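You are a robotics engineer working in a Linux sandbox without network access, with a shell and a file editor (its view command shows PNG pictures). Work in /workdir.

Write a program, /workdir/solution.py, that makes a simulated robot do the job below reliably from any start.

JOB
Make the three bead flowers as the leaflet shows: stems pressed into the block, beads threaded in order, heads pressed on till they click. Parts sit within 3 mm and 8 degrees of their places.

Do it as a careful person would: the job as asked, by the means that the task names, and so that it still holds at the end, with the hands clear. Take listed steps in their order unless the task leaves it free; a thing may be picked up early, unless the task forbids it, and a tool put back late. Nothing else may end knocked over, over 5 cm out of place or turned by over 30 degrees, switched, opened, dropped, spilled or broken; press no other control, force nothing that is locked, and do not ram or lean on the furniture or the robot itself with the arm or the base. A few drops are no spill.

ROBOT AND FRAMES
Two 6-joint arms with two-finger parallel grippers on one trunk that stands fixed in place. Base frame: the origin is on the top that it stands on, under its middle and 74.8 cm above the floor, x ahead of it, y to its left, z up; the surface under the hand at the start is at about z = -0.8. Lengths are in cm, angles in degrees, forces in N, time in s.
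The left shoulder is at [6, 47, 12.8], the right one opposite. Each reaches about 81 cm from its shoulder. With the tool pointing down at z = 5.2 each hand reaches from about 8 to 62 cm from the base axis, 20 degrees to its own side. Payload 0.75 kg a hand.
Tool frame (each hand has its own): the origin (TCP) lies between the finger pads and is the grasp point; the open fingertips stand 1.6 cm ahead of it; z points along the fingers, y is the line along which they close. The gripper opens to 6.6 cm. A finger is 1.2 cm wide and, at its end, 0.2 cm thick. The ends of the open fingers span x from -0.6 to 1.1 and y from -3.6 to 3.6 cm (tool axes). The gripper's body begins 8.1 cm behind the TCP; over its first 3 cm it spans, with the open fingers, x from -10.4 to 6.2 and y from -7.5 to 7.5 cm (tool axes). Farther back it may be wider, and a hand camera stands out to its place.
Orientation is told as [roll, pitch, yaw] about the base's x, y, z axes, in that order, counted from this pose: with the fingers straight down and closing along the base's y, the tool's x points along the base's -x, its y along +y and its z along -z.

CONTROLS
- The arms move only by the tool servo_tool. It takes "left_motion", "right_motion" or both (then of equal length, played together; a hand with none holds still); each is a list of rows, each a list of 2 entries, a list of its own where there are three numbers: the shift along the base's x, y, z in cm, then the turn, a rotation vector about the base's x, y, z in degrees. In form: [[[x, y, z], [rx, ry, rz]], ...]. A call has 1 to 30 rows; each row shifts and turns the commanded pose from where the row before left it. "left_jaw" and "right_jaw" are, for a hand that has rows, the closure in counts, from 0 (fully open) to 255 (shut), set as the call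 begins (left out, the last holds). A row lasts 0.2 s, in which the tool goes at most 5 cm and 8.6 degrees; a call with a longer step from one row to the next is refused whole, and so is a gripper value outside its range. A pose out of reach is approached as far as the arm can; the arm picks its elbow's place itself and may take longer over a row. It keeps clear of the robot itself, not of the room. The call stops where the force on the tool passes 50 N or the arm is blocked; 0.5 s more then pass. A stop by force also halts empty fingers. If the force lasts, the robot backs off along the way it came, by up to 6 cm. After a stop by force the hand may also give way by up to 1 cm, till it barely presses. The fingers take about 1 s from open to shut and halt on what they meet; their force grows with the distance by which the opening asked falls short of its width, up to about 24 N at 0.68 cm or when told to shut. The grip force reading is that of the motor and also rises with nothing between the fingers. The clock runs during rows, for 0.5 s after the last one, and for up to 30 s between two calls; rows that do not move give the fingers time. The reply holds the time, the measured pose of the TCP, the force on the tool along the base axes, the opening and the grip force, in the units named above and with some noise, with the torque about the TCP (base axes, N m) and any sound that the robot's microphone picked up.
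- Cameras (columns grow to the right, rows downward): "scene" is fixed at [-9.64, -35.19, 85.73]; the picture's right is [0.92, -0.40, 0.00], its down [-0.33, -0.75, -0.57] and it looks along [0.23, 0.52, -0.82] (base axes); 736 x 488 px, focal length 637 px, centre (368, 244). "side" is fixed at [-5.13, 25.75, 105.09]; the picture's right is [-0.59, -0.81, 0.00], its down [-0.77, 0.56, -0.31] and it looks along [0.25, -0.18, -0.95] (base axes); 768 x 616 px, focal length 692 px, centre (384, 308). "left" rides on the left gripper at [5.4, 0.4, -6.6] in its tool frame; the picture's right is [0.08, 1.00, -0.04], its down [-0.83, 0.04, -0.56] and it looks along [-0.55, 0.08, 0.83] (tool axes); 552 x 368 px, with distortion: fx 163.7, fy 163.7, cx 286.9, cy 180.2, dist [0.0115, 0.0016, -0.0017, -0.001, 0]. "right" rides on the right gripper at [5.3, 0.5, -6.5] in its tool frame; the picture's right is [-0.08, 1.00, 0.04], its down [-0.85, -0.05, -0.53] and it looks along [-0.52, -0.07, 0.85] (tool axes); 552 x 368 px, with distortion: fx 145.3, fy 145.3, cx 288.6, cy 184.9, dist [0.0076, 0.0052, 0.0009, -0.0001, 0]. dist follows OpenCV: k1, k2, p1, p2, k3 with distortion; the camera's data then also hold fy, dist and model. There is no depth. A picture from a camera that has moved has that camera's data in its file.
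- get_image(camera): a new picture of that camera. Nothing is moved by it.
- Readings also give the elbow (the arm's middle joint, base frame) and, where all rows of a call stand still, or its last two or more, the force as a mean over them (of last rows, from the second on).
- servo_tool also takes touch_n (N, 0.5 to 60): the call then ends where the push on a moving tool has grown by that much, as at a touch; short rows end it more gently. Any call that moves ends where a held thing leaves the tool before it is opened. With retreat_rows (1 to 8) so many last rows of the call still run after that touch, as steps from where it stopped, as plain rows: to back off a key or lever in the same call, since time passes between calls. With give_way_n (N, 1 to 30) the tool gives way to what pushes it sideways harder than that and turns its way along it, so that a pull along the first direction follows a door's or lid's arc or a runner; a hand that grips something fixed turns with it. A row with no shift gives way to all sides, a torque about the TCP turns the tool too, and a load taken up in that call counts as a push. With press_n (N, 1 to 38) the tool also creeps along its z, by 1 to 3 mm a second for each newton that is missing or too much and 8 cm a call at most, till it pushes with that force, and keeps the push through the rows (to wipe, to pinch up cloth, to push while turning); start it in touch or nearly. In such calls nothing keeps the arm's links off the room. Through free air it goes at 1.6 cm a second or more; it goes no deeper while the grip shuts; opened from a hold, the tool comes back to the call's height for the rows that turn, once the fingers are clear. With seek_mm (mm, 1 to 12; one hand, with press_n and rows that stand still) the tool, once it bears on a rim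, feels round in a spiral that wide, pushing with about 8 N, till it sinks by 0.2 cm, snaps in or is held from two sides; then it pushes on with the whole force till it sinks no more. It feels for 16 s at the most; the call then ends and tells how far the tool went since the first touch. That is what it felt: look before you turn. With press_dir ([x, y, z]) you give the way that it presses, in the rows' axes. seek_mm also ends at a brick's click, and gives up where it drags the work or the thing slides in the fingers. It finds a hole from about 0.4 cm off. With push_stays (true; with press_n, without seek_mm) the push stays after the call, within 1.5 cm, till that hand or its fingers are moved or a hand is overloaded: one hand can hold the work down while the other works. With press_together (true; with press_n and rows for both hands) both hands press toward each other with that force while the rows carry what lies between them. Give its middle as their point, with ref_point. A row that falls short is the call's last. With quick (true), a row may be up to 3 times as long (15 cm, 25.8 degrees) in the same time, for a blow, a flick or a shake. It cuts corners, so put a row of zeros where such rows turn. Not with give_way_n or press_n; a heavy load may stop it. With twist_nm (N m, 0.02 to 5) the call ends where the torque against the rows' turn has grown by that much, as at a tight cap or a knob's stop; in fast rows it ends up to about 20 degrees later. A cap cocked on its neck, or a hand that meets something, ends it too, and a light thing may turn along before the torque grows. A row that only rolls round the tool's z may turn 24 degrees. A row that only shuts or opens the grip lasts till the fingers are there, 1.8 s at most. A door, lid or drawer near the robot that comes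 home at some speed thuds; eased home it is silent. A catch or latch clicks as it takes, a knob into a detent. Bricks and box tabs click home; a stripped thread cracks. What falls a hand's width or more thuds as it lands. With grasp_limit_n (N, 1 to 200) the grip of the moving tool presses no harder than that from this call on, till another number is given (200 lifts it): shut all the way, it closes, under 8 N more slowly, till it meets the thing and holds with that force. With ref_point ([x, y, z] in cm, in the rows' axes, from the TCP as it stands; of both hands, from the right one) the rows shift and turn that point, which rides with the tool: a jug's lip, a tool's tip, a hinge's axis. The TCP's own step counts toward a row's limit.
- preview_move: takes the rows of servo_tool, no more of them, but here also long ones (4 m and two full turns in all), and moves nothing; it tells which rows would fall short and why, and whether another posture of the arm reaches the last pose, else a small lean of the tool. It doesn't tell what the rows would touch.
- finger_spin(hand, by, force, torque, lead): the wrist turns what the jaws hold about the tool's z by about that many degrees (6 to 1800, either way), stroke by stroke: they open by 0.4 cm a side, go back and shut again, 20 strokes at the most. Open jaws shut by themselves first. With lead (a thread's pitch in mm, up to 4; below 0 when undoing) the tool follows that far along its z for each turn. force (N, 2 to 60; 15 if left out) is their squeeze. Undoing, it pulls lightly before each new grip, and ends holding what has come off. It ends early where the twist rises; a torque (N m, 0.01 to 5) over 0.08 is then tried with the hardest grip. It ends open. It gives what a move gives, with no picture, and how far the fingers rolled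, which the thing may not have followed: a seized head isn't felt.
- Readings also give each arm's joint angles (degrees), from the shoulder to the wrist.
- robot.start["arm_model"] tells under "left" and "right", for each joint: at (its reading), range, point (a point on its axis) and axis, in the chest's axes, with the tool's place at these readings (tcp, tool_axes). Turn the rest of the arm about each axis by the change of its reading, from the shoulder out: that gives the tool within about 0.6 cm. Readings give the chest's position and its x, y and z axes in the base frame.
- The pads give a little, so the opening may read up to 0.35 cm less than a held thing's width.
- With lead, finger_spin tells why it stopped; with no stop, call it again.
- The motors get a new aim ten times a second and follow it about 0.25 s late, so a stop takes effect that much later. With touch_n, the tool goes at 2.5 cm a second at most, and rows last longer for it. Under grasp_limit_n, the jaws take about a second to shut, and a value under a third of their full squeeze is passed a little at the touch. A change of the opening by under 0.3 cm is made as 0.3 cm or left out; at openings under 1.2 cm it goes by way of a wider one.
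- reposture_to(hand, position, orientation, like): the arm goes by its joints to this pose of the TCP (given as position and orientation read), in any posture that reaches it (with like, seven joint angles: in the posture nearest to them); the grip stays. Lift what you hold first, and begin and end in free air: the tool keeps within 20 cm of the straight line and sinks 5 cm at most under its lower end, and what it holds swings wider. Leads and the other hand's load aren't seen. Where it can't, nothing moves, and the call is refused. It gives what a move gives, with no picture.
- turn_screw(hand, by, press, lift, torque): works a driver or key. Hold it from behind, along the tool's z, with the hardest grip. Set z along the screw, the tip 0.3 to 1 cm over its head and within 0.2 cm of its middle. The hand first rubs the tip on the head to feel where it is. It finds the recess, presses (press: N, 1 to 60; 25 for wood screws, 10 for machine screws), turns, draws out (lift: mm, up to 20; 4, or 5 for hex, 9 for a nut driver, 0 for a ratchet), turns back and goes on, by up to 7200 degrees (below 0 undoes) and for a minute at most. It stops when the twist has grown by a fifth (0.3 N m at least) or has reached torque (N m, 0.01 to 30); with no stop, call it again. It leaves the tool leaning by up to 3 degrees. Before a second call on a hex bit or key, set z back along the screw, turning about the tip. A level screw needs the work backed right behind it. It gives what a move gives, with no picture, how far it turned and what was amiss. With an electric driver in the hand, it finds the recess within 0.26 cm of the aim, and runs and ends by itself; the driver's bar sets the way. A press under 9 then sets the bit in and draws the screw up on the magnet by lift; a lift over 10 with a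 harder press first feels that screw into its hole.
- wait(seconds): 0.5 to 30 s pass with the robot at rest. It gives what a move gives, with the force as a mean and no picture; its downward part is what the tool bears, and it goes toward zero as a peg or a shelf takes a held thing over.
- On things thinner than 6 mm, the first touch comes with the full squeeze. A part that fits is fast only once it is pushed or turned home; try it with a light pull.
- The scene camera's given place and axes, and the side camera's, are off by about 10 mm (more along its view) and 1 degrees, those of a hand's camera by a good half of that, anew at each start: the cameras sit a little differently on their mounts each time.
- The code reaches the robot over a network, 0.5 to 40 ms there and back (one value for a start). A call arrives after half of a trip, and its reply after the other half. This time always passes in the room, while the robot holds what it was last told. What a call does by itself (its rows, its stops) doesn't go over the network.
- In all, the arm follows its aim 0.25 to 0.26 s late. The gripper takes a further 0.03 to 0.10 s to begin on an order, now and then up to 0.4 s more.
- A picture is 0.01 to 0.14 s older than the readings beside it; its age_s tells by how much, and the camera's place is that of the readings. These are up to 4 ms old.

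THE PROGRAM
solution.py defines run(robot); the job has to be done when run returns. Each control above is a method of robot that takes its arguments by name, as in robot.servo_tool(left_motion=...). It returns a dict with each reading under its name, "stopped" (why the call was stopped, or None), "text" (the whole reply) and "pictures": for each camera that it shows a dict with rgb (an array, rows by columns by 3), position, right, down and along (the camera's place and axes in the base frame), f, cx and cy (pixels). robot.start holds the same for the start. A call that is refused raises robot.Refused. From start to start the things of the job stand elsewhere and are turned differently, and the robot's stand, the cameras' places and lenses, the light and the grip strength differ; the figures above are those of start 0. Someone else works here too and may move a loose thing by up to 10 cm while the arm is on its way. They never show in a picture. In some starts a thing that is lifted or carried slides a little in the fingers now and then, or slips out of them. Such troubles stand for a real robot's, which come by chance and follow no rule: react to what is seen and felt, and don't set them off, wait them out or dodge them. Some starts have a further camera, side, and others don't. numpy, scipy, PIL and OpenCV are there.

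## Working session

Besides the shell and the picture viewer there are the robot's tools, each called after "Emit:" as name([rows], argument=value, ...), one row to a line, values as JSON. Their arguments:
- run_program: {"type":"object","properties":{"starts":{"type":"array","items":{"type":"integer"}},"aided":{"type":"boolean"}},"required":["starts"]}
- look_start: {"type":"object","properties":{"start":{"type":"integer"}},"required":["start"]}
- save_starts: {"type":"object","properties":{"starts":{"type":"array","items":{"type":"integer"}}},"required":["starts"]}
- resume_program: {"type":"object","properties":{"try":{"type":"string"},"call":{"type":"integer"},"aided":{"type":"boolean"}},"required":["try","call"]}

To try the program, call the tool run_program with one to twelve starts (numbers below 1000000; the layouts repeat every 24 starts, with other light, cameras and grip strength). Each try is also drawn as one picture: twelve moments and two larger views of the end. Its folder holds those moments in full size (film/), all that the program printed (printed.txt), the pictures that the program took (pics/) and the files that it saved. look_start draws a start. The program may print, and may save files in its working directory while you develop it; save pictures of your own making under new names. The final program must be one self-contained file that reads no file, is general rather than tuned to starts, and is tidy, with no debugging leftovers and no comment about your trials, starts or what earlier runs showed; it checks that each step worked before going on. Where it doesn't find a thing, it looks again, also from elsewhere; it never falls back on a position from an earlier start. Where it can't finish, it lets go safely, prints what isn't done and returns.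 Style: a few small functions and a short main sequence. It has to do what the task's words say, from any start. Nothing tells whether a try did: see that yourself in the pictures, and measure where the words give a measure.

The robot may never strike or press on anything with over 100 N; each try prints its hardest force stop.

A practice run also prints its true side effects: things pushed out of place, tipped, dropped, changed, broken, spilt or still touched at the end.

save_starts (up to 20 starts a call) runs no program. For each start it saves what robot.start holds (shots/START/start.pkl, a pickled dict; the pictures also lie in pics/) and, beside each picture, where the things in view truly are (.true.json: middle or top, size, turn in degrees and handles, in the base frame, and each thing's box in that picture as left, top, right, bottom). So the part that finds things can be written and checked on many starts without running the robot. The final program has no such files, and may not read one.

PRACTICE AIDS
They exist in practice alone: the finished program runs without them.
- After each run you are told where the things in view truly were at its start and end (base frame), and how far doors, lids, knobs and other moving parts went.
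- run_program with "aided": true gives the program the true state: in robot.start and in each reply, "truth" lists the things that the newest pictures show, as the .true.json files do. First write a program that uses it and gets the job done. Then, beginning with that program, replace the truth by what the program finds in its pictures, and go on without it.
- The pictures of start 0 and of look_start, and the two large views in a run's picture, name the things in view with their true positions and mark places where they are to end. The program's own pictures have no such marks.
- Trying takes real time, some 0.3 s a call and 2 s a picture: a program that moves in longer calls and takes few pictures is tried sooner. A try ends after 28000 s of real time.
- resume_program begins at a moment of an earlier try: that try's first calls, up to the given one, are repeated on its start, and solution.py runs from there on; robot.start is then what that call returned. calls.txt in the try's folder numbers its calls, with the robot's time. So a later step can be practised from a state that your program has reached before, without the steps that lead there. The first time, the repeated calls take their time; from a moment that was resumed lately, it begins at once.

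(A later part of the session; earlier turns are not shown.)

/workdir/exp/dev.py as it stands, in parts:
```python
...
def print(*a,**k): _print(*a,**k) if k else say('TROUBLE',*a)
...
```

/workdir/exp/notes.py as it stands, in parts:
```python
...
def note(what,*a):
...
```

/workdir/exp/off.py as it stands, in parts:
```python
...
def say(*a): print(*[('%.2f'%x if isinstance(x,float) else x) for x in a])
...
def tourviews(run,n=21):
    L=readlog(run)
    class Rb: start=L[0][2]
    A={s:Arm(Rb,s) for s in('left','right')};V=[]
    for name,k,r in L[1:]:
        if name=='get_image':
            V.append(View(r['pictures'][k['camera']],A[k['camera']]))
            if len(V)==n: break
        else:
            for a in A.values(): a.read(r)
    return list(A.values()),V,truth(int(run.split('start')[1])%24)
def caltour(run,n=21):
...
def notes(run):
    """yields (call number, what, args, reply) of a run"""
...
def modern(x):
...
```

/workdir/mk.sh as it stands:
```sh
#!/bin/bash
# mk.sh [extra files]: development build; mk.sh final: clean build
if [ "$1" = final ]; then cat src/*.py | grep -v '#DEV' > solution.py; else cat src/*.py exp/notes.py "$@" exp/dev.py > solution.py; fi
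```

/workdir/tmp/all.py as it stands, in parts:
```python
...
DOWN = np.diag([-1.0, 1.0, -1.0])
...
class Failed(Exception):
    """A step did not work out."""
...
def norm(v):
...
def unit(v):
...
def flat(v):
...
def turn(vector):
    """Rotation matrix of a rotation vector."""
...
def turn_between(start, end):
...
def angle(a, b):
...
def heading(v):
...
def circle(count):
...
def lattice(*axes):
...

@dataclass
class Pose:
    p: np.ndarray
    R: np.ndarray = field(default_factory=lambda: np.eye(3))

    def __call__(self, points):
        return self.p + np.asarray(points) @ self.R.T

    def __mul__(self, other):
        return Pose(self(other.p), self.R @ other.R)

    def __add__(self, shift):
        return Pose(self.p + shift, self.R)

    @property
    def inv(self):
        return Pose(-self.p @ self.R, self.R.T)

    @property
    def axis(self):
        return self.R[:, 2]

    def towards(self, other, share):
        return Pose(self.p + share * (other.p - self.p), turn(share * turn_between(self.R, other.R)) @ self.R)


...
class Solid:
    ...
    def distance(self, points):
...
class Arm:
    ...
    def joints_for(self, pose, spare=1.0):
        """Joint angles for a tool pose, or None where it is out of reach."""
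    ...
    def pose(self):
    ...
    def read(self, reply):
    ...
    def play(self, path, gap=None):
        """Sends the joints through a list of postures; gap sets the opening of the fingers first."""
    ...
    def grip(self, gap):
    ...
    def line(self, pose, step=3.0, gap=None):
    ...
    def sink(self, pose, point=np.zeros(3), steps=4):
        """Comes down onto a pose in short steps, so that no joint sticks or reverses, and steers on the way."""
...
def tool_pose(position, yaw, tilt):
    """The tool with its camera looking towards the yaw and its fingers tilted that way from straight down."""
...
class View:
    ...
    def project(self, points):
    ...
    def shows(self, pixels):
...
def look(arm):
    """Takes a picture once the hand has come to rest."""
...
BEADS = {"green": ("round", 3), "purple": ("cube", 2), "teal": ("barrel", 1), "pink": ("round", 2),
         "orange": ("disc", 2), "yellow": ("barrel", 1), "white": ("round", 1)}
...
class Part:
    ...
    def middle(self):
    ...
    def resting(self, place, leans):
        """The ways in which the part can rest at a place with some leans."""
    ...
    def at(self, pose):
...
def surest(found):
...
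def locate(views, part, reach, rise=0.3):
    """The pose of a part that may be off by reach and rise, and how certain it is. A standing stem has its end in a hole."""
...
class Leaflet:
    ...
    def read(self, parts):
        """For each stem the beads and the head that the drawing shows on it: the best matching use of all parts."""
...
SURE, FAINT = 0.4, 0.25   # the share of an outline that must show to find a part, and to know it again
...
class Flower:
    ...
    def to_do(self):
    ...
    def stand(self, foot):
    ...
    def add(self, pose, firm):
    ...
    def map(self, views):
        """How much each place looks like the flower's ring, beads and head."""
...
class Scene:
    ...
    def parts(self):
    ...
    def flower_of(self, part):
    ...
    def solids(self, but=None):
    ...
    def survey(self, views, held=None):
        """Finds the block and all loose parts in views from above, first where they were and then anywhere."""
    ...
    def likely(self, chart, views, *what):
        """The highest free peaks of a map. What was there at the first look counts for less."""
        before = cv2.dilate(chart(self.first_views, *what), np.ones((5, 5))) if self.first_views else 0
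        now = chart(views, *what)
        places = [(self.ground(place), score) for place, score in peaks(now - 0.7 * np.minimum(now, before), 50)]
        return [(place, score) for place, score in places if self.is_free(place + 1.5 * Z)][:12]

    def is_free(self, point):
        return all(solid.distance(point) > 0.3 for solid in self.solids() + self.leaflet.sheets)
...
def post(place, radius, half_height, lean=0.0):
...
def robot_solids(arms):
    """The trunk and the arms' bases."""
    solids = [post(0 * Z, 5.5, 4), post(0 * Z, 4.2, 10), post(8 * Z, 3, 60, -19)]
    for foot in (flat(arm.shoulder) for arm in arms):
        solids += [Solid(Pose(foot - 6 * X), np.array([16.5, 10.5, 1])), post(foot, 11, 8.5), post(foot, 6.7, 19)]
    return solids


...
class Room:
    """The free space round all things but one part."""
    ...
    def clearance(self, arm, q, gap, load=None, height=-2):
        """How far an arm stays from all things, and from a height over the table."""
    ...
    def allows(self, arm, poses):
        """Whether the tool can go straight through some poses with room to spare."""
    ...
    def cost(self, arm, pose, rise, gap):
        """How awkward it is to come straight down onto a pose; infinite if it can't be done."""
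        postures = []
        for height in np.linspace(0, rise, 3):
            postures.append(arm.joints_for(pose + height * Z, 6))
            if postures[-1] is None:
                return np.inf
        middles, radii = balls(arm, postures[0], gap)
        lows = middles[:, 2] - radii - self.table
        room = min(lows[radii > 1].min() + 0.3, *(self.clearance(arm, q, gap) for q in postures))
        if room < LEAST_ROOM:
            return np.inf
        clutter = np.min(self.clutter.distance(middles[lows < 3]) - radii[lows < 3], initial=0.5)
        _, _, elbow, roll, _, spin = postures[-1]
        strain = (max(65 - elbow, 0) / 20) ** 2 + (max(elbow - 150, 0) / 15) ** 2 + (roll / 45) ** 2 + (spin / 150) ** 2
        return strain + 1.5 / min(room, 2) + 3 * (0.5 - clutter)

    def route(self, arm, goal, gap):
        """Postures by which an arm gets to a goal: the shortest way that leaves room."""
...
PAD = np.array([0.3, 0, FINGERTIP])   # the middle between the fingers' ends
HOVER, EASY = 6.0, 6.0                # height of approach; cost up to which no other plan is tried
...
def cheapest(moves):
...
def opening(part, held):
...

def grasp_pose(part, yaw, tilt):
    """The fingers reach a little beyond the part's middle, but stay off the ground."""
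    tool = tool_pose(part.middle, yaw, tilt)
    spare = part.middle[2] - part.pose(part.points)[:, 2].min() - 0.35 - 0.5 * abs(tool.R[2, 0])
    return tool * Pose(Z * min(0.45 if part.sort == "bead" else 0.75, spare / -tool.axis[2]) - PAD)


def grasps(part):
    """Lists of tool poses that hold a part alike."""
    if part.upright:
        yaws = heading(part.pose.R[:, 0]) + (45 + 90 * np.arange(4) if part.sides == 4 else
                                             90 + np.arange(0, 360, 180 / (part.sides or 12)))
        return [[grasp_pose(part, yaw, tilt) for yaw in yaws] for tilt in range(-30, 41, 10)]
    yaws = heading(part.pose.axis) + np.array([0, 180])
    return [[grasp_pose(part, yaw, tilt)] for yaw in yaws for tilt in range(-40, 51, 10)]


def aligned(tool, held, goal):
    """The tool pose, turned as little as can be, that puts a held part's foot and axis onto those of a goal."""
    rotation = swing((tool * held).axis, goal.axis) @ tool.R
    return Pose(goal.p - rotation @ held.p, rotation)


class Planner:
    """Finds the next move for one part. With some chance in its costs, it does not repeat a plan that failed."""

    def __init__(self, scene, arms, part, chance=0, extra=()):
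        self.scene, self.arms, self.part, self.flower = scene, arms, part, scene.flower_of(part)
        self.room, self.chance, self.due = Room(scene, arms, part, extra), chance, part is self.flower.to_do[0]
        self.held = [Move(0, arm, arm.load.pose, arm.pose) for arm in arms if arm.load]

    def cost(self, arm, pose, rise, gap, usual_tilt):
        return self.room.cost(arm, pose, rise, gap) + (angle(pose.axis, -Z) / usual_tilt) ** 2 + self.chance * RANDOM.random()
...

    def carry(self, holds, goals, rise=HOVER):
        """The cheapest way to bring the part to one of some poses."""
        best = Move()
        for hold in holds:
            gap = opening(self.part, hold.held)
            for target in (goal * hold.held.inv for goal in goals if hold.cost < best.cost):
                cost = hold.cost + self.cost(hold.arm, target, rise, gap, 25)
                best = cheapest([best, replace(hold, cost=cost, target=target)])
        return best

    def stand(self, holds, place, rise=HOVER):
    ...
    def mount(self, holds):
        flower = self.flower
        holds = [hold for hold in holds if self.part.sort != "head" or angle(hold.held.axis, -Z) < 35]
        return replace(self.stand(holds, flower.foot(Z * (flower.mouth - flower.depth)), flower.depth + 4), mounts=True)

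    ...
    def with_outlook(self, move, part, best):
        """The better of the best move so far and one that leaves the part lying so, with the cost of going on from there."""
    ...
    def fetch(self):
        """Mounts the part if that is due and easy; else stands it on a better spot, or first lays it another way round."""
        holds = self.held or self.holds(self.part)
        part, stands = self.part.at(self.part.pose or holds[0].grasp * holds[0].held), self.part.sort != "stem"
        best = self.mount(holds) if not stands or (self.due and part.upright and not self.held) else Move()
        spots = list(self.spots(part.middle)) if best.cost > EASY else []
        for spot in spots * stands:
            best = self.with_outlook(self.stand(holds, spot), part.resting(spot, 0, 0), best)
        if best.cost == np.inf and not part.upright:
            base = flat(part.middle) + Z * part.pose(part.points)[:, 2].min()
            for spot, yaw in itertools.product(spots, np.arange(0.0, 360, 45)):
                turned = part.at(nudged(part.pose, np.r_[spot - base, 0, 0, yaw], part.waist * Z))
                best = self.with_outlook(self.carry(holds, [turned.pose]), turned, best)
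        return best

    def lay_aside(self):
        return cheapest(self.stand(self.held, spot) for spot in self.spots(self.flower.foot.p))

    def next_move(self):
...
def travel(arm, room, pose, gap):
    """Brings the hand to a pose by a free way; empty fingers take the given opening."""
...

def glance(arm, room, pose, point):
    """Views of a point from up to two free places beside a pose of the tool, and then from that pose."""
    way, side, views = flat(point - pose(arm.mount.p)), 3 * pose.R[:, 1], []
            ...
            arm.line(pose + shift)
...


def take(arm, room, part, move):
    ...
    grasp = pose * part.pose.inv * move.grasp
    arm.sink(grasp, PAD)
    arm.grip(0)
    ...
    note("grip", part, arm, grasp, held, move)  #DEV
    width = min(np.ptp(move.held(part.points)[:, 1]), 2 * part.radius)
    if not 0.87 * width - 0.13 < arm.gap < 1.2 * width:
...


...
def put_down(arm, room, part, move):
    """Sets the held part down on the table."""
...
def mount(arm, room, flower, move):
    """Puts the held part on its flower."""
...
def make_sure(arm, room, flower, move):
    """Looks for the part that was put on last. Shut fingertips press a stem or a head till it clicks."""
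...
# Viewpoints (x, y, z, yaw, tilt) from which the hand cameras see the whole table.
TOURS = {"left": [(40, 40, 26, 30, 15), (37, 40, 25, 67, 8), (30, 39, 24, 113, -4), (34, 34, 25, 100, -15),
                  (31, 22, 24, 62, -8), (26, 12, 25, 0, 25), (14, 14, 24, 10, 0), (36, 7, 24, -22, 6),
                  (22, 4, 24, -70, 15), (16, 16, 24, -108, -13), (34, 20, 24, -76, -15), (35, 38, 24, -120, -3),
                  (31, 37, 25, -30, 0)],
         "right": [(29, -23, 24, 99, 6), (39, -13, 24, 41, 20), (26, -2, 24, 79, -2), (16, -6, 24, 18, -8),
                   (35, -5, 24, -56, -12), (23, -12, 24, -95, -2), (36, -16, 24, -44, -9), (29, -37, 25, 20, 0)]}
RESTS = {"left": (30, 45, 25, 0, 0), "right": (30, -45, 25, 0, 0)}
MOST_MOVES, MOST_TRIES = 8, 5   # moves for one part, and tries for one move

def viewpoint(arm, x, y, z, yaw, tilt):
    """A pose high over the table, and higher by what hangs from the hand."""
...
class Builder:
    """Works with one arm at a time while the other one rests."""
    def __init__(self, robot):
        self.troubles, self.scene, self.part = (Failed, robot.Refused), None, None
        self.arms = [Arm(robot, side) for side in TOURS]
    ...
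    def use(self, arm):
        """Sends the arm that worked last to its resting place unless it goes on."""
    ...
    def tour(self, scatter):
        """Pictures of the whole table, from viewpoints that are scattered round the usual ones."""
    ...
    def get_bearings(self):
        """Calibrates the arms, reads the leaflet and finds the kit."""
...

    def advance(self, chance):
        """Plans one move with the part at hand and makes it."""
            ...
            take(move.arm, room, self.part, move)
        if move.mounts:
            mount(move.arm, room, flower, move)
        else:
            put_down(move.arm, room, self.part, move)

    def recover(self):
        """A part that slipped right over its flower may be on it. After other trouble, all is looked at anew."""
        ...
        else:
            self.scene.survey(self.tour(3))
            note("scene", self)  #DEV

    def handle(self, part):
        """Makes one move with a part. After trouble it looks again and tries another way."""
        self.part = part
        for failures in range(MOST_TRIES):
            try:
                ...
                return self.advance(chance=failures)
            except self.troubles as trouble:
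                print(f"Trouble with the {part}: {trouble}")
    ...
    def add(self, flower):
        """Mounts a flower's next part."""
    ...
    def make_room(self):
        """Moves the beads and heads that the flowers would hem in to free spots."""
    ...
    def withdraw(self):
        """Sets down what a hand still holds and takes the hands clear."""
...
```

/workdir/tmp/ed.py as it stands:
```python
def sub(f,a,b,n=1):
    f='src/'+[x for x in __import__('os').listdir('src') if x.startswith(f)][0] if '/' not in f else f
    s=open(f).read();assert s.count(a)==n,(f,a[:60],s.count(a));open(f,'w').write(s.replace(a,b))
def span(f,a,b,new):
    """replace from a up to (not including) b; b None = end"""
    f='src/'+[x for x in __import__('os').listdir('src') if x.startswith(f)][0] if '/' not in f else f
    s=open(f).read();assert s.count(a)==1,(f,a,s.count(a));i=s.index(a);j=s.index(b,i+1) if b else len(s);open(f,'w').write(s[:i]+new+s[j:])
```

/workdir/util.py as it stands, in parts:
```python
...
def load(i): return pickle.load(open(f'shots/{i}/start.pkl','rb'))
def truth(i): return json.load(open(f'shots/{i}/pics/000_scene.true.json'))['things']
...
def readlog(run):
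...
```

View /workdir/tmp/b.png

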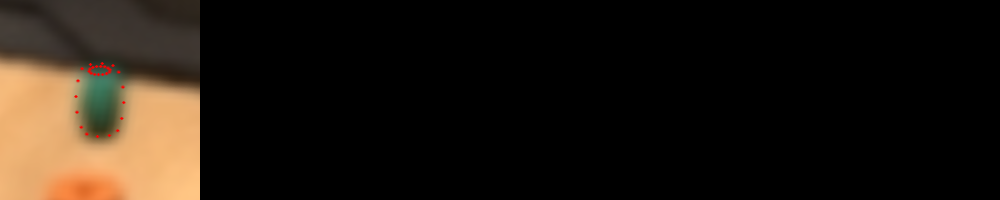

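```bash
cd /workdir && export OMP_NUM_THREADS=1 OPENBLAS_NUM_THREADS=1 && cat > tmp/cov.py <<'E'
exec(open('exp/off.py').read())
A,V,T,P=caltour('runs/031_start118');xs=np.arange(60,-5,-4);ys=np.arange(66,-28,-4)
G=lattice(xs,ys,[1]).reshape(len(xs),len(ys),3);N=[]
def fake(a,place):
    v=copy.copy(next(v for v in V if v.arm is a));v.pose=viewpoint(a,*place)*a.mount;return v
def cov(v): return np.all([v.shows(v.project(G+c)) for c in circle(6)*1.5],0)&(norm(flat(G-v.pose.p))<30)
for a in A: N.append(np.sum([cov(fake(a,p)) for p in TOURS[a.side]],0))
N=np.max(N,0);pts=np.array([t['centre'] for i in range(24) for t in truth(i)])
print('   ',' '.join('%3d'%y for y in ys))
for x,row,g in zip(xs,N,G): print('%3d'%x,' '.join('%2d%s'%(n,'*' if (abs(pts-p)[:,:2].max(1)<=2).any() else ' ') for n,p in zip(row,g)))
need=(N<4)&(G[...,0]<18)&(G[...,0]>=0)&(G[...,1]>8)&(G[...,1]<37);a=A[0];R=[]
S=[pickle.load(open(f,'rb')) for f in sorted(glob.glob('tmp/scene_*.pkl')) if os.path.getsize(f)>1e6]
for p in lattice(range(12,30,3),range(16,32,3),[24],range(-180,180,15),[-15,-5,5]):
    q=a.joints_for(viewpoint(a,*p),8)
    if q is not None and q[1]>-22: R.append((int((cov(fake(a,p))*need*(4-N)).sum()),p.tolist(),q.round().tolist()))
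for r in sorted(R)[::-1][:6]: print(r)
print([a.joints_for(viewpoint(a,*p)).round()[[0,1,5]].tolist() for p in TOURS['left']])
E
sed -i '/^S=\[pickle/d' tmp/cov.py; python tmp/cov.py
```

```text
     66  62  58  54  50  46  42  38  34  30  26  22  18  14  10   6   2  -2  -6 -10 -14 -18 -22 -26
 60  0   0   0   0   1   2   3   3   3*  3*  2   1   0   0   1   1   0   1   1   1   1   1   1   2 
 56  0   0   0   1*  2*  3*  3*  3*  4*  4   3   4   1   1   1   2   2   2   1   1   1   3   3   2 
 52  0   0   2*  4*  4*  3*  2*  3*  5*  5*  5*  3   3*  1   2   2   4   3*  4   4   5   3*  4*  2 
 48  0   1   4   4*  4   4*  3*  5*  5*  5   4   4*  2   2*  2*  4*  4   3*  4*  6   5*  5   6   3 
 44  0   2   3*  4   4*  4*  5*  5*  4*  5*  6*  4*  4*  4*  5*  4*  4*  4   5*  6*  6*  5   5   3 
 40  0   2*  4   4*  5*  5*  5*  4*  4*  6*  5*  4*  5*  5*  5*  5*  5*  5*  6*  7*  5*  4*  4   4 
 36  1   2*  3*  3*  3*  5*  6   5*  5*  6*  6*  5*  6*  5*  4*  6*  4*  6*  7*  6*  4*  4*  3   4 
 32  1*  2*  2*  3*  3*  5*  5*  5   4*  4   6*  5*  5*  4*  3*  4*  4*  5*  6*  7*  5*  5*  4*  3 
 28  0   1   3*  3*  3*  4*  3*  4*  5*  4*  6*  5*  6*  4*  4*  3*  4*  4*  5*  7*  4*  4*  4   5 
 24  0   1*  3*  3*  3*  4*  3*  2*  3*  4*  5*  7*  5*  3*  2*  2   3*  4*  5*  6*  6*  5   5   5 
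 20  0   0*  2   3*  4*  3   2*  2*  4*  5*  5*  7*  4*  4*  2*  2*  2*  4*  5*  5   5*  6   5   5 
 16  0   0   1   4   3   1   1   3*  4   4*  4*  5*  3*  4*  2*  2*  2*  3*  4*  4   5*  5   6   4 
 12  0   0   0   2   1   1   3   3   4*  4   5*  4*  3*  3   3*  2   2*  2   4*  3*  5*  4   4   4 
  8  0   0   0   0   0   1   1   3   4   4*  4*  3   2   2*  2*  2   2*  2*  3*  3   4*  2   1   1 
  4  0   0   0   0   0   0   0   1   1   1*  1   2   2   2   2   2   2   3   2   1   2   2   1   1 
  0  0   0   0   0   0   0   0   0   0   1   1   1   1   1   2   1   1   2   2   1*  1   1   0   1 
 -4  0   0   0   0   0   0   0   0   0   1   1   1   1   0   0   0   1   2   1   1   1   1   0   0 
(51, [15.0, 22.0, 24.0, -135.0, 5.0], [67.0, -19.0, 107.0, 5.0, 90.0, -68.0])
(51, [15.0, 22.0, 24.0, -150.0, 5.0], [66.0, -18.0, 107.0, 5.0, 91.0, -83.0])
(51, [15.0, 19.0, 24.0, -150.0, 5.0], [69.0, -13.0, 102.0, 5.0, 90.0, -81.0])
(51, [12.0, 22.0, 24.0, -135.0, -5.0], [80.0, -17.0, 106.0, -4.0, 94.0, -56.0])
(51, [12.0, 22.0, 24.0, -150.0, 5.0], [73.0, -20.0, 108.0, 5.0, 91.0, -77.0])
(51, [12.0, 19.0, 24.0, -135.0, -5.0], [81.0, -12.0, 101.0, -4.0, 94.0, -54.0])
[[18.0, -9.0, 48.0], [18.0, -9.0, 84.0], [16.0, -22.0, 129.0], [16.0, -14.0, 116.0], [41.0, -2.0, 103.0], [72.0, 2.0, 73.0], [76.0, -4.0, 86.0], [54.0, 27.0, 32.0], [70.0, 9.0, -0.0], [76.0, 1.0, -33.0], [48.0, 15.0, -30.0], [19.0, -11.0, -101.0], [22.0, -17.0, -8.0]]
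```

```bash
cd /workdir && export OMP_NUM_THREADS=1 OPENBLAS_NUM_THREADS=1 && cat > tmp/cov2.py <<'E'
exec(open('exp/off.py').read())
A,V,T,P=caltour('runs/031_start118')
pts=np.array([t['centre'] for i in range(24) for t in truth(i)]);G=np.r_[flat(pts)+Z,lattice(range(2,56,4),range(-20,62,4),[1])];w=np.r_[np.ones(len(pts)),.3*np.ones(len(G)-len(pts))]
ok=~((G[:,0]<17)&(G[:,1]>36));G,w=G[ok],w[ok];C=G[:,None]+circle(6)*2
def cov(a,place):
    v=copy.copy(next(v for v in V if v.arm is a));v.pose=viewpoint(a,*place)*a.mount
    return v.shows(v.project(C)).all(1)&(norm(flat(G-v.pose.p))<28)
N={a:np.sum([cov(a,p) for p in TOURS[a.side]],0) for a in A}
rooms=[]
for run in sorted(glob.glob('runs/029*')+glob.glob('runs/03[01]*')):
    if '118' not in run:
        with open(run+'/notes.pkl','rb') as f: z=pickle.load(f)[2]
        def back(o):
            if isinstance(o,tuple) and len(o)==2 and isinstance(o[1],dict):
                x=object.__new__(globals()[o[0]]);vars(x).update(back(o[1]));return modern(x)
            return {k:back(v) for k,v in o.items()} if isinstance(o,dict) else [back(v) for v in o] if isinstance(o,list) else o
        rooms.append(Room(back(pickle.loads(zlib.decompress(z)))[0].scene,A))
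clr=lambda a,q:min(r.clearance(a,q,6.6) for r in rooms)
print([round(clr(a,a.joints_for(viewpoint(a,*p))),1) for a in A for p in TOURS[a.side]])
cand=[(a,p,cov(a,p)) for a in A for p in lattice(range(12,46,3),range(0,50,4) if a is A[0] else range(-30,6,4),[24],range(-180,180,20),[-15,0,15]) if (q:=a.joints_for(viewpoint(a,*p),8)) is not None and q[1]>-22 and abs(q[5])<130]
loss=lambda N:np.sum(w*np.maximum(4-np.max(list(N.values()),0),0)**2)
print(loss(N))
for _ in range(4):
    for l,a,p,c in sorted(((loss({**N,a:N[a]+c}),a,p,c) for a,p,c in cand),key=lambda x:x[0]):
        q=a.joints_for(viewpoint(a,*p))
        if clr(a,q)>3.5: N[a]=N[a]+c;print(round(l),a.side,p,q.round(),round(clr(a,q),1));break
M=np.max(list(N.values()),0);print([(*g[:2].round().astype(int).tolist(),int(m)) for g,m,x in zip(G,M,w) if m<2 and x==1])
E
time python tmp/cov2.py
```

```text
Traceback (most recent call last):
  File "/workdir/tmp/cov2.py", line 17, in <module>
    rooms.append(Room(back(pickle.loads(zlib.decompress(z)))[0].scene,A))
                 ~~~~^^^^^^^^^^^^^^^^^^^^^^^^^^^^^^^^^^^^^^^^^^^^^^^^^^^
  File "tmp/all.py", line 1188, in __init__
    fixed = robot_solids(arms) + scene.stands + scene.leaflet.sheets + scene.walls
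                                                                       ^^^^^^^^^^^
AttributeError: 'Scene' object has no attribute 'walls'. Did you mean: 'wall'?

real	0m1.625s
user	0m1.434s
sys	0m0.148s
```

```bash
cd /workdir && export OMP_NUM_THREADS=1 OPENBLAS_NUM_THREADS=1 && rm tmp/scene_*.pkl; python tmp/s.py 022 029 030_start9; python - <<'E'
s=open('tmp/cov2.py').read()
i=s.index('rooms=[]');j=s.index('clr=')
open('tmp/cov2.py','w').write(s[:i]+"rooms=[Room(pickle.load(open(f,'rb')),A) for f in sorted(glob.glob('tmp/scene_*.pkl'))]\n"+s[j:])
E
time python tmp/cov2.py
```

```text
t73 | t72 | t74 | t75 | t76 | t78 | t77 | t80 [('green stem', [-0.7, 0.4, -0.7])] [] [] | t79 | t81 | t82 | t83 | t84 | t85 | t86 | t88 | t87 | t90 | t91 | t89 | t93 | t92 | t94 | t95 | [np.float64(6.0), np.float64(4.2), np.float64(4.6), np.float64(5.3), np.float64(6.4), np.float64(8.0), np.float64(5.3), np.float64(6.9), np.float64(8.6), np.float64(7.5), np.float64(8.2), np.float64(5.7), np.float64(4.5), np.float64(8.6), np.float64(8.6), np.float64(6.4), np.float64(8.1), np.float64(6.5), np.float64(8.7), np.float64(8.2), np.float64(7.7)]
682.4
514 left [  30.   20.   24. -140.  -15.] [ 57.   1.  88. -15.  93. -84.] 7.5
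390 left [ 39.  40.  24.  20. -15.] [  8.   4.  84.   7. 105.  29.] 4.9
318 left [  27.   20.   24. -100.  -15.] [ 58.   4.  84. -10. 103. -43.] 8.7
260 left [  39.   44.   24. -140.  -15.] [  12.  -12.  102.  -12.   81. -127.] 5.5
[(1, -10, 1), (18, 61, 1), (41, 62, 1), (53, 58, 1), (53, 56, 1), (67, 26, 0), (23, 62, 1)]
real	0m5.136s
user	0m4.966s
sys	0m0.157s
```

```bash
cd /workdir && export OMP_NUM_THREADS=1 OPENBLAS_NUM_THREADS=1 && cat > tmp/e1.py <<'E'
exec(open('tmp/ed.py').read())
sub('d_','''    @property
    def upright(self):''','''    @property
    def base(self):
        """The place on the ground under its middle."""
        return flat(self.middle) + Z * self.pose(self.points)[:, 2].min()

    @property
    def upright(self):''')
sub('f_','''        return [(place, score) for place, score in places if self.is_free(place + 1.5 * Z)][:12]
''','''        return [(place, score) for place, score in places
                if self.is_free(place + 1.5 * Z) and all(norm(flat(place - view.arm.shoulder)) > 12 for view in views)][:12]
''')
# ---- planner
sub('g_','post(foot, 11, 8.5)','post(foot, 8.5, 8.5)')
sub('g_','''        return strain + 1.5 / min(room, 2) + 3 * (0.5 - clutter)''','''        own_base = np.min((norm(flat(middles - arm.shoulder)) - radii)[lows < 15], initial=12.5)
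        return strain + 1.5 / min(room, 2) + 3 * (0.5 - clutter) + 12.5 - own_base''')
sub('g_','''

@dataclass
class Move:''','''MOUNT_TILTS = {"stem": (-56, 35), "bead": (-56, 56), "head": (-35, 35)}   # at which the hand can see and push


@dataclass
class Move:''')
span('g_','def grasp_pose','def aligned','''def grasp_pose(part, yaw, tilt):
    """The fingers reach a little beyond the part's middle. They touch the ground only for a lying stem."""
    tool = tool_pose(part.middle, yaw, tilt)
    spare = (part.middle - part.base)[2] - (-0.25 if part.sort == "stem" else 0.35) - 0.5 * abs(tool.R[2, 0])
    return tool * Pose(Z * min(0.45 if part.sort == "bead" else 0.75, spare / -tool.axis[2]) - PAD)


def grasps(part):
    """Lists of tool poses that hold a part alike."""
    tilts = range(-30, 41, 10) if part.upright else [-45, *range(-40, 41, 10), 45, 50]
    if abs(part.pose.axis[2]) > 0.9:
        yaws = heading(part.pose.R[:, 0]) + (45 + 90 * np.arange(4) if part.sides == 4 else
                                             90 + np.arange(0, 360, 180 / (part.sides or 12)))
        return [[grasp_pose(part, yaw, tilt) for yaw in yaws] for tilt in tilts]
    yaws = heading(part.pose.axis) + np.arange(0, 360, 90 if part.sort == "bead" else 180)
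    return [[grasp_pose(part, yaw, tilt)] for yaw in yaws for tilt in tilts]


''')
span('g_','    """Finds the next move for one part.','    def carry','''    """Finds the next move for one part. It shuns the tool poses of moves that failed."""

    def __init__(self, scene, arms, part, failed=(), extra=()):
        self.scene, self.arms, self.part, self.flower = scene, arms, part, scene.flower_of(part)
        self.room, self.due = Room(scene, arms, part, extra), part is self.flower.to_do[0]
        self.shunned = [pose for move in failed for pose in (move.grasp, move.target) if pose]
        self.held = [Move(0, arm, arm.load.pose, arm.pose) for arm in arms if arm.load]

    def cost(self, arm, pose, rise, gap, usual_tilt):
        repeats = sum(norm(pose.p - other.p) < 3 and norm(turn_between(pose.R, other.R)) < 35 for other in self.shunned)
        return self.room.cost(arm, pose, rise, gap) + (angle(pose.axis, -Z) / usual_tilt) ** 2 + 4 * repeats

    def holds(self, part):
        """Each arm's cheapest grasp for each way to hold a part. Only a head has a right way up."""
        ends = [part] if part.upright or part.sort == "head" else [part, part.at(part.pose * Pose(Z * part.height, DOWN))]
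        moves = []
        for end in ends:
            for arm, poses in itertools.product(self.arms, grasps(end)):
                gap = opening(end, poses[0].inv * end.pose)
                moves.append(cheapest(Move(self.cost(arm, pose, HOVER, gap, 18), arm, pose.inv * end.pose, pose) for pose in poses))
        return sorted(moves, key=lambda move: move.cost)

''')
sub('g_','''        flower = self.flower
        holds = [hold for hold in holds if self.part.sort != "head" or angle(hold.held.axis, -Z) < 35]
''','''        flower, (least, most) = self.flower, MOUNT_TILTS[self.part.sort]
        holds = [hold for hold in holds if least < heading(-hold.held.axis[[2, 0]]) < most]
''')
span('g_','            best = self.with_outlook(self.stand(holds, spot)','    def lay_aside','''            best = self.with_outlook(self.stand(holds, spot), part.at(Pose(spot)), best)
        return best if best.cost < np.inf or part.upright else self.turn_over(part, holds, spots)

    def turn_over(self, part, holds, spots):
        """Lays a part down another way round; a head that lies on its face is set on its edge."""
        best, ways = Move(), [(holds, part.pose.R)]
        if part.pose.axis[2] < -0.7:
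            ways = [([hold], turn(tip * hold.grasp.R[:, 1]) @ part.pose.R) for hold in holds for tip in (90, -90)]
        for (some, rotation), spot, yaw in itertools.product(ways, spots, np.arange(0.0, 360, 45)):
            laid = part.laid(spot, turn(Z * yaw) @ rotation)
            best = self.with_outlook(self.carry(some, [laid.pose]), laid, best)
        return best

''')
# ---- acting
span('h_','def glance(','    arm.sink(grasp, PAD)','''def glance(arm, room, pose, point, all_round=False):
    """Views of a point from two free places beside a pose of the tool or from all round, and then from that pose."""
    way, side, views = flat(point - pose(arm.mount.p)), 3 * pose.R[:, 1], []
    ahead, far = unit(way) * np.clip(norm(way), 4, 6), way + 9 * circle(5 * all_round)
    for shift in (*far, ahead + side, 0.4 * ahead - side, ahead - side, side, -side, ahead + 4 * Z, -0.6 * ahead, 4 * Z):
        if len(views) < 2 + 3 * all_round and room.allows(arm, [arm.tool(arm.goal), pose + shift, pose]):
            arm.line(pose + shift)
            views.append(look(arm))
    arm.line(pose)
    return views + [look(arm)]


def examine(arm, room, part, move):
    """Looks closely at a part and gives the precise grasp; or None, with the part's pose mended, if it rests otherwise."""
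    travel(arm, room, move.grasp + HOVER * Z, opening(part, move.held))
    views = glance(arm, room, move.grasp + (HOVER - 1) * Z, move.grasp(PAD), part.sort != "head" and not part.upright)
    way = part.pose.axis if part.sort == "stem" else Z
    found = [locate(views, part.at(part.pose + shift * way), 1.4, 0.8) for shift in (0, 0.9, -0.9)]
    pose, shown = max(found, key=lambda item: item[1] - 0.02 * norm(item[0].p - part.pose.p))
    note("see", part, views, pose, shown)  #DEV
    if part.sort != "stem":
        other, better = surest(locate(views, guess, 1.2, 0.6) for guess in part.resting(part.base, part.leans))
        if better > shown: say("   other", angle(other.axis, Z), heading(other.axis), better)  #DEV
        if better > max(shown + 0.04, SURE) and (shown < FAINT or 15 < angle(other.axis, pose.axis) < 165):
            part.pose = other
            return None
    if shown < FAINT:
        raise Failed(f"the {part} is no longer where it was")
    return pose * part.pose.inv * move.grasp


def take(arm, part, move, grasp):
    """Grips a part and lifts it."""
''')
sub('h_','move.grasp(PAD), part.sort != "head"','(move.grasp * move.held)(Z * part.waist), part.sort != "head"')
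sub('h_','width = min(np.ptp(move.held(part.points)[:, 1]), 2 * part.radius)','width = 2 * part.radius if part.sort == "stem" else np.ptp(move.held(part.points)[:, 1])')
sub('h_','''    views = glance(arm, room, move.grasp + (HOVER - 1) * Z, (move.grasp * move.held)(Z * part.waist), part.sort != "head" and not part.upright)
''','''    middle = move.grasp(move.held(Z * part.waist))
    views = glance(arm, room, move.grasp + (HOVER - 1) * Z, middle, part.sort != "head" and not part.upright)
''')
sub('h_','(shown < FAINT or 15 < angle(other.axis, pose.axis) < 165)','(shown < FAINT or angle(other.axis, pose.axis) > 15)')
# ---- main
span('i_','TOURS = {"left"','         "right"','''TOURS = {"left": [(39, 40, 24, 20, -15), (40, 40, 26, 30, 15), (37, 40, 25, 67, 8), (30, 39, 24, 113, -4),
                  (34, 34, 25, 100, -15), (31, 22, 24, 62, -8), (26, 12, 25, 0, 25), (14, 14, 24, 10, 0),
                  (36, 7, 24, -22, 6), (22, 4, 24, -70, 15), (16, 16, 24, -108, -13), (30, 20, 24, -140, -15),
                  (34, 20, 24, -76, -15), (35, 38, 24, -120, -3), (39, 44, 24, -140, -15), (31, 37, 25, -30, 0)],
''')
sub('i_','self.troubles, self.scene, self.part = (Failed, robot.Refused), None, None','self.troubles, self.scene, self.part = (Failed, robot.Refused), None, None')
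span('i_','    def advance(','        if move.mounts:','''    def advance(self, tried):
        """Plans a move with the part at hand, unlike those that were tried, and makes it."""
        planner = Planner(self.scene, self.arms, self.part, tried)
        move, room, flower = planner.next_move(), planner.room, planner.flower
        note("move", self, planner.part, move)  #DEV
        tried.append(move)
        self.use(move.arm)
        if not flower.firm:
            return make_sure(move.arm, room, flower, move)
        if not move.arm.load:
            grasp = examine(move.arm, room, self.part, move)
            if not grasp:
                return None
            take(move.arm, self.part, move, grasp)
''')
sub('i_','''            mount(move.arm, room, flower, move)
        else:
            put_down(move.arm, room, self.part, move)''','''            return mount(move.arm, room, flower, move)
        return put_down(move.arm, room, self.part, move)''')
sub('i_','''            self.scene.survey(self.tour(3))
''','''            if self.part in self.scene.loose:
                self.part.pose = None
            self.scene.survey(self.tour(3), held=arm.load and self.part)
''')
span('i_','        self.part = part\n        for failures','            except self.troubles','''        self.part, tried = part, []
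        for failures in range(MOST_TRIES):
            try:
                if failures:
                    self.recover()
                return self.advance(tried)
''')
sub('i_','MOST_MOVES, MOST_TRIES = 8, 5','MOST_MOVES, MOST_TRIES = 12, 5')
sub('exp/off.py',"    L=readlog(run)\n    class Rb","    L=readlog(run);n=21 if int(re.findall(r'\\d{3}_',run)[0][:3])<33 else 24\n    class Rb")
E
python tmp/e1.py; cat tmp/plan.py; cat > tmp/plan2.py <<'E'
"""plans for fallen parts at random places"""
exec(open('exp/off.py').read())
from multiprocessing import Pool
import collections
def one(f):
    S=pickle.load(open(f,'rb'));A=caltour('runs/'+f[10:-4])[0];rng=np.random.default_rng(len(f)+int(f[-6:-4]));out=[]
    Q=[A[0].joints_for(viewpoint(A[0],*p)) for p in TOURS['left']];rm=Room(S,A);cl=min(rm.clearance(A[0],q,6.6) for a,b in zip(Q,Q[1:]) for q in np.linspace(a,b,12))
    for sort in('stem','bead','head'):
        for fl in sorted(S.flowers,key=lambda f:f.parts[0].height):
            while fl.to_do and fl.to_do[0].sort==sort:
                p=fl.to_do[0];leans=[l for l in p.leans if l and l!=72]
                if leans and rng.random()<.5:
                    lean=rng.choice(leans);room=Room(S,A,p)
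                    while True:
                        place=flat(p.middle+(fl.foot.p-p.middle)*rng.random()+rng.normal(0,7,3))+Z*S.table
                        g=p.resting(place,[lean]);g=g[rng.integers(len(g))]
                        if room.solids.distance(g.pose(g.points)).min()>0.1 and place[0]>3: break
                    p.pose=g.pose;seq='';t=time.time()
                    try:
                        for i in range(6):
                            m=Planner(S,A,p).next_move();seq+='M' if m.mounts else 's'
                            if m.mounts: break
                            p.pose=m.target*m.held
                    except Failed: seq+='X'
                    out.append((str(p) if sort!='bead' else BEADS[p.colour][0],int(lean),seq,time.time()-t,round(float(room.solids.distance(g.middle[None]).min()),1),place[:2].round().tolist(),f[-6:-4]))
                fl.add(fl.foot,True)
    return out,cl
with Pool(2) as P: R=P.map(one,sorted(glob.glob('tmp/scene_*.pkl')),1)
print('tour clearance',min(r[1] for r in R));o=sum([r[0] for r in R],[]);C=collections.defaultdict(collections.Counter)
for r in o: C[r[0].replace('yellow ','').replace('green ','').replace('orange ',''),r[1]][r[2]]+=1
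for k in sorted(C): print(k,dict(C[k]))
print('time',max(r[3] for r in o));print([(r[0],r[1],*r[4:]) for r in o if r[2][-1]!='M'])
E
time python tmp/plan2.py
```

```text
exec(open('exp/off.py').read())
for run in sorted(glob.glob(sys.argv[1])):
    A,V,T,P=caltour(run);S=pickle.load(open('tmp/scene_%s.pkl'%run[5:],'rb'));t=time.time();out=[]
    for a in A: a.goal=a.joints
    for p in S.loose:
        if p.sort!='stem' and hemmed_in(S,A,p):
            m=Planner(S,A,p).next_move();out.append('EARLY %s %s%.0f'%(p,m.arm.side[0],m.cost));p.pose=m.target*m.held
    for sort in('stem','bead','head'):
        for f in sorted(S.flowers,key=lambda f:f.parts[0].height):
            while f.done<len(f.parts) and f.parts[f.done].sort==sort:
                p=f.parts[f.done];o=''
                for k in range(4):
                    try:
                        pl=Planner(S,A,p,0);m=pl.next_move();a=m.arm;gap=opening(p,m.held)
                        a.load=None;r1=pl.room.route(a,a.joints_for(m.grasp+HOVER*Z),gap);a.goal=r1[-1];a.load=p.at(m.held)
                        r2=pl.room.route(a,a.joints_for(m.target+(f.depth+4 if m.mounts else HOVER)*Z),gap);a.goal=r2[-1]
                    except Failed as e: o+=' FAIL '+str(e);break
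                    tl=lambda g:round(np.degrees(np.arcsin(-g.R[2,0])))
                    if not m.mounts or m.cost>4.5 or k: o+=' %s%.0f(%d,%d)'%(a.side[0],m.cost,tl(m.grasp),tl(m.target))
                    p.pose=m.target*m.held;a.load=None
                    if m.mounts: break
                f.done+=1;f.stand(f.foot)
                if o: out.append(p.colour[:3]+p.sort[0]+o)
    print(run[-2:],'%.0fs'%(time.time()-t),'; '.join(out))
Still running in the background as job /tmp/bash_jobs.1000/374ed4c2d566 (pid 8701).
```

```bash
tail -n +24 /tmp/bash_jobs.1000/374ed4c2d566/stdout; cat /tmp/bash_jobs.1000/374ed4c2d566/stderr
```

```text
    print(run[-2:],'%.0fs'%(time.time()-t),'; '.join(out))
tour clearance 3.856434232802278
('barrel', 83) {'sM': 15, 'ssM': 7, 'X': 1}
('blue head', 49) {'sM': 3, 'X': 2}
('blue head', 90) {'ssM': 2, 'X': 1, 'sM': 1}
('blue head', 180) {'ssM': 3}
('cube', 90) {'ssM': 12, 'sM': 7}
('red head', 78) {'sM': 2, 'ssM': 3}
('red head', 180) {'ssM': 5, 'X': 1}
('round', 47) {'sM': 33, 'ssM': 3, 'X': 1}
('round', 76) {'sM': 16, 'ssM': 16, 'X': 2}
('stem', 90) {'X': 9, 'sM': 12, 'M': 9}
('white head', 49) {'sM': 3}
('white head', 90) {'ssM': 2, 'X': 1}
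('white head', 180) {'ssM': 3}
time 29.346739530563354
[('orange stem', 90, 0.9, [29.0, 16.0], '72'), ('green stem', 90, 1.2, [44.0, 11.0], '73'), ('round', 76, 1.5, [36.0, 15.0], '74'), ('green stem', 90, 3.2, [41.0, 28.0], '75'), ('green stem', 90, 1.2, [29.0, 6.0], '76'), ('green stem', 90, -0.1, [33.0, 50.0], '78'), ('green stem', 90, -0.2, [34.0, 43.0], '83'), ('white head', 90, 4.8, [24.0, 32.0], '85'), ('blue head', 49, 3.3, [41.0, 19.0], '86'), ('green stem', 90, 0.4, [62.0, 32.0], '87'), ('blue head', 90, 1.6, [36.0, 14.0], '87'), ('orange stem', 90, -0.3, [36.0, 53.0], '88'), ('barrel', 83, 1.7, [26.0, 20.0], '88'), ('orange stem', 90, -0.3, [39.0, 53.0], '89'), ('round', 47, 1.7, [34.0, 14.0], '90'), ('round', 76, 1.6, [50.0, 30.0], '93'), ('blue head', 49, 3.8, [37.0, 53.0], '94'), ('red head', 180, 6.0, [55.0, 55.0], '95')]

real	10m32.079s
user	19m52.536s
sys	0m2.440s
```

```bash
cd /workdir && export OMP_NUM_THREADS=1 OPENBLAS_NUM_THREADS=1 && sed -i 's/Planner(S,A,p,0)/Planner(S,A,p)/; s/m.cost>4.5/m.cost>9/' tmp/plan.py && python - <<'E'
exec(open('tmp/ed.py').read())
sub('g_','np.arange(0, 360, 90 if part.sort == "bead" else 180)','np.arange(0, 360, 180 if part.sort != "bead" else 90 if part.sides else 45)')
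E
cat > tmp/h2.py <<'E'
"""false attitude alarms"""
exec(open('exp/off.py').read())
o=[]
for run in sorted(sum([glob.glob('runs/'+a+'*') for a in sys.argv[1:]],[])):
    for n,w,get,L in notes(run):
        if w=='see':
            part,views,_,_=get()
            if part.sort=='stem': continue
            pose,s=surest(locate(views, part.at(part.pose + shift * Z), 1.4, 0.8) for shift in (0, 0.9, -0.9))
            b=max([(c,round(angle(q.axis,Z))) for q,c in (locate(views, g, 1.2, 0.6) for g in part.resting(part.base, part.leans)) if angle(q.axis,pose.axis)>15],default=(0,0))
            o.append((round(b[0]-s,2),round(s,2),b[1],str(part),run[-3:],n))
print(len(o));print(*[' '.join(map(str,r)) for r in sorted(o)[::-1][:12]],sep=' | ');print(*[' '.join(map(str,r)) for r in sorted(o,key=lambda r:r[1])[:10]],sep=' | ')
E
python tmp/h2.py 030 031 > tmp/o1.txt 2>&1 &
(python tmp/plan.py 'runs/022*'; python tmp/plan.py 'runs/029*'; python tmp/plan.py 'runs/030_start9*') | cut -c1-260; wait; cat tmp/o1.txt
```

```text
72 17s redh l12(-10,-10) l11(30,-49) l2(0,0)
73 14s purb r6(-10,-10) l2(0,0); yelb r4(0,0) l2(0,0); redh l12(30,-49) l2(0,0)
74 18s redh r14(0,0) r12(40,-38) l2(0,0)
75 13s redh l11(30,-48) l2(0,0)
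76 15s greb r3(0,0) l2(0,0); whih r3(0,0) l2(0,0); redh l11(30,-48) l2(0,0)
77 12s redh l13(-20,59) l2(0,0)
78 18s purb r5(10,10) l2(0,0); greb r3(0,0) l2(0,0); purb r4(0,0) l3(0,0); redh l14(-20,58) l2(0,0)
79 12s redh l12(-30,49) l2(10,10)
80 17s redh l12(-10,-10) l11(30,-47) l2(0,0)
81 12s redh l11(30,-49) l2(0,0)
82 14s purb r4(0,0) l2(0,0); redh l16(30,-50) l2(0,0)
83 14s purb r13(40,40); redh l11(30,-48) l2(0,0)
84 21s bluh r4(10,10) l2(0,0); redh l11(0,0) l11(30,-49) l2(0,0)
85 14s redh l11(-30,49) l2(0,0)
86 14s greb r4(0,0) l2(0,0); redh l16(30,-48) l2(0,0)
87 12s redh l12(30,-49) l2(0,0)
88 12s redh l11(-30,49) l2(0,0)
89 20s whih r4(10,10) l2(0,0); redh l11(0,0) l11(30,-48) l2(0,0)
90 11s redh l12(-30,49) l2(0,0)
91 14s pinb l9(-30,-30); whib r3(0,0) l2(0,0); redh l11(-30,49) l2(0,0)
92 12s redh l12(-30,49) l2(10,10)
93 11s redh l11(30,-48) l2(0,0)
94 12s EARLY red head l13; EARLY green bead l12
95 13s greb r6(-10,-10) l2(0,0); redh l12(-30,49) l2(0,0)
352
0.09 0.06 76 green bead t93 282 | 0.06 0.1 76 pink bead 111 423 | -0.0 0.0 180 blue head t92 756 | -0.02 0.68 76 green bead t96 728 | -0.02 0.61 90 purple bead 100 536 | -0.02 0.59 76 pink bead 111 475 | -0.03 0.61 76 white bead 107 1044 | -0.05 0.71 76 green bead 102 694 | -0.05 0.68 47 white bead 102 994 | -0.06 0.73 76 green bead t96 304 | -0.06 0.64 76 white bead t93 803 | -0.06 0.53 76 white bead t97 795
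-0.0 0.0 180 blue head t92 756 | 0.09 0.06 76 green bead t93 282 | 0.06 0.1 76 pink bead 111 423 | -0.11 0.3 0 orange bead 102 891 | -0.08 0.34 78 red head t92 910 | -0.11 0.39 78 red head 103 1216 | -0.17 0.41 79 red head t97 937 | -0.12 0.41 78 red head t98 1134 | -0.5 0.5 0 orange bead t97 751 | -0.24 0.51 83 teal bead t96 432
```

```bash
cd /workdir && cat > exp/e_slip.py <<'E'


_travel=travel;VICTIMS=[];_rng=None
def travel(arm,room,pose,gap):
    if arm.load and _B.part in VICTIMS:
        VICTIMS.remove(_B.part);goal=arm.joints_for(pose);way=[arm.goal]+list(room.route(arm,goal,gap))
        k=int(np.argmax([norm(flat(arm.tool(a).p-arm.tool(b).p)) for a,b in zip(way,way[1:])]));a,b=way[k:k+2];t=_rng.uniform(.2,.7)
        arm.play(way[1:k+1]+[a+t*(b-a)]);say('DROP',arm.load,arm.pose.p);arm.play([a+(t+.15)*(b-a)]*2,arm.gap+.8);arm.grip(0)
        raise Failed('slipped')
    _travel(arm,room,pose,gap)
def run(robot):
    global _B,_rng
    _B=B=Builder(robot);B.get_bearings();B.make_room();S=B.scene;_rng=np.random.default_rng(int(abs(S.block.p[0])*1000))
    for sort,n in(('stem',1),('bead',3),('head',2)):
        P=[p for p in S.parts if p.sort==sort];VICTIMS.extend(P[i] for i in _rng.permutation(len(P))[:n])
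    lost=[]
    for sort in ("stem", "bead", "head"):
        for flower in sorted(S.flowers, key=lambda flower: flower.parts[0].height):
            while flower not in lost and flower.to_do and flower.to_do[0].sort == sort:
                try: B.add(flower)
                except B.troubles as e:
                    say('GIVEUP',e);lost.append(flower);B.withdraw()
    say('DONE',[len(f.to_do) for f in S.flowers]);B.withdraw()
E
./mk.sh exp/e_slip.py
```

```text
(no output)
```

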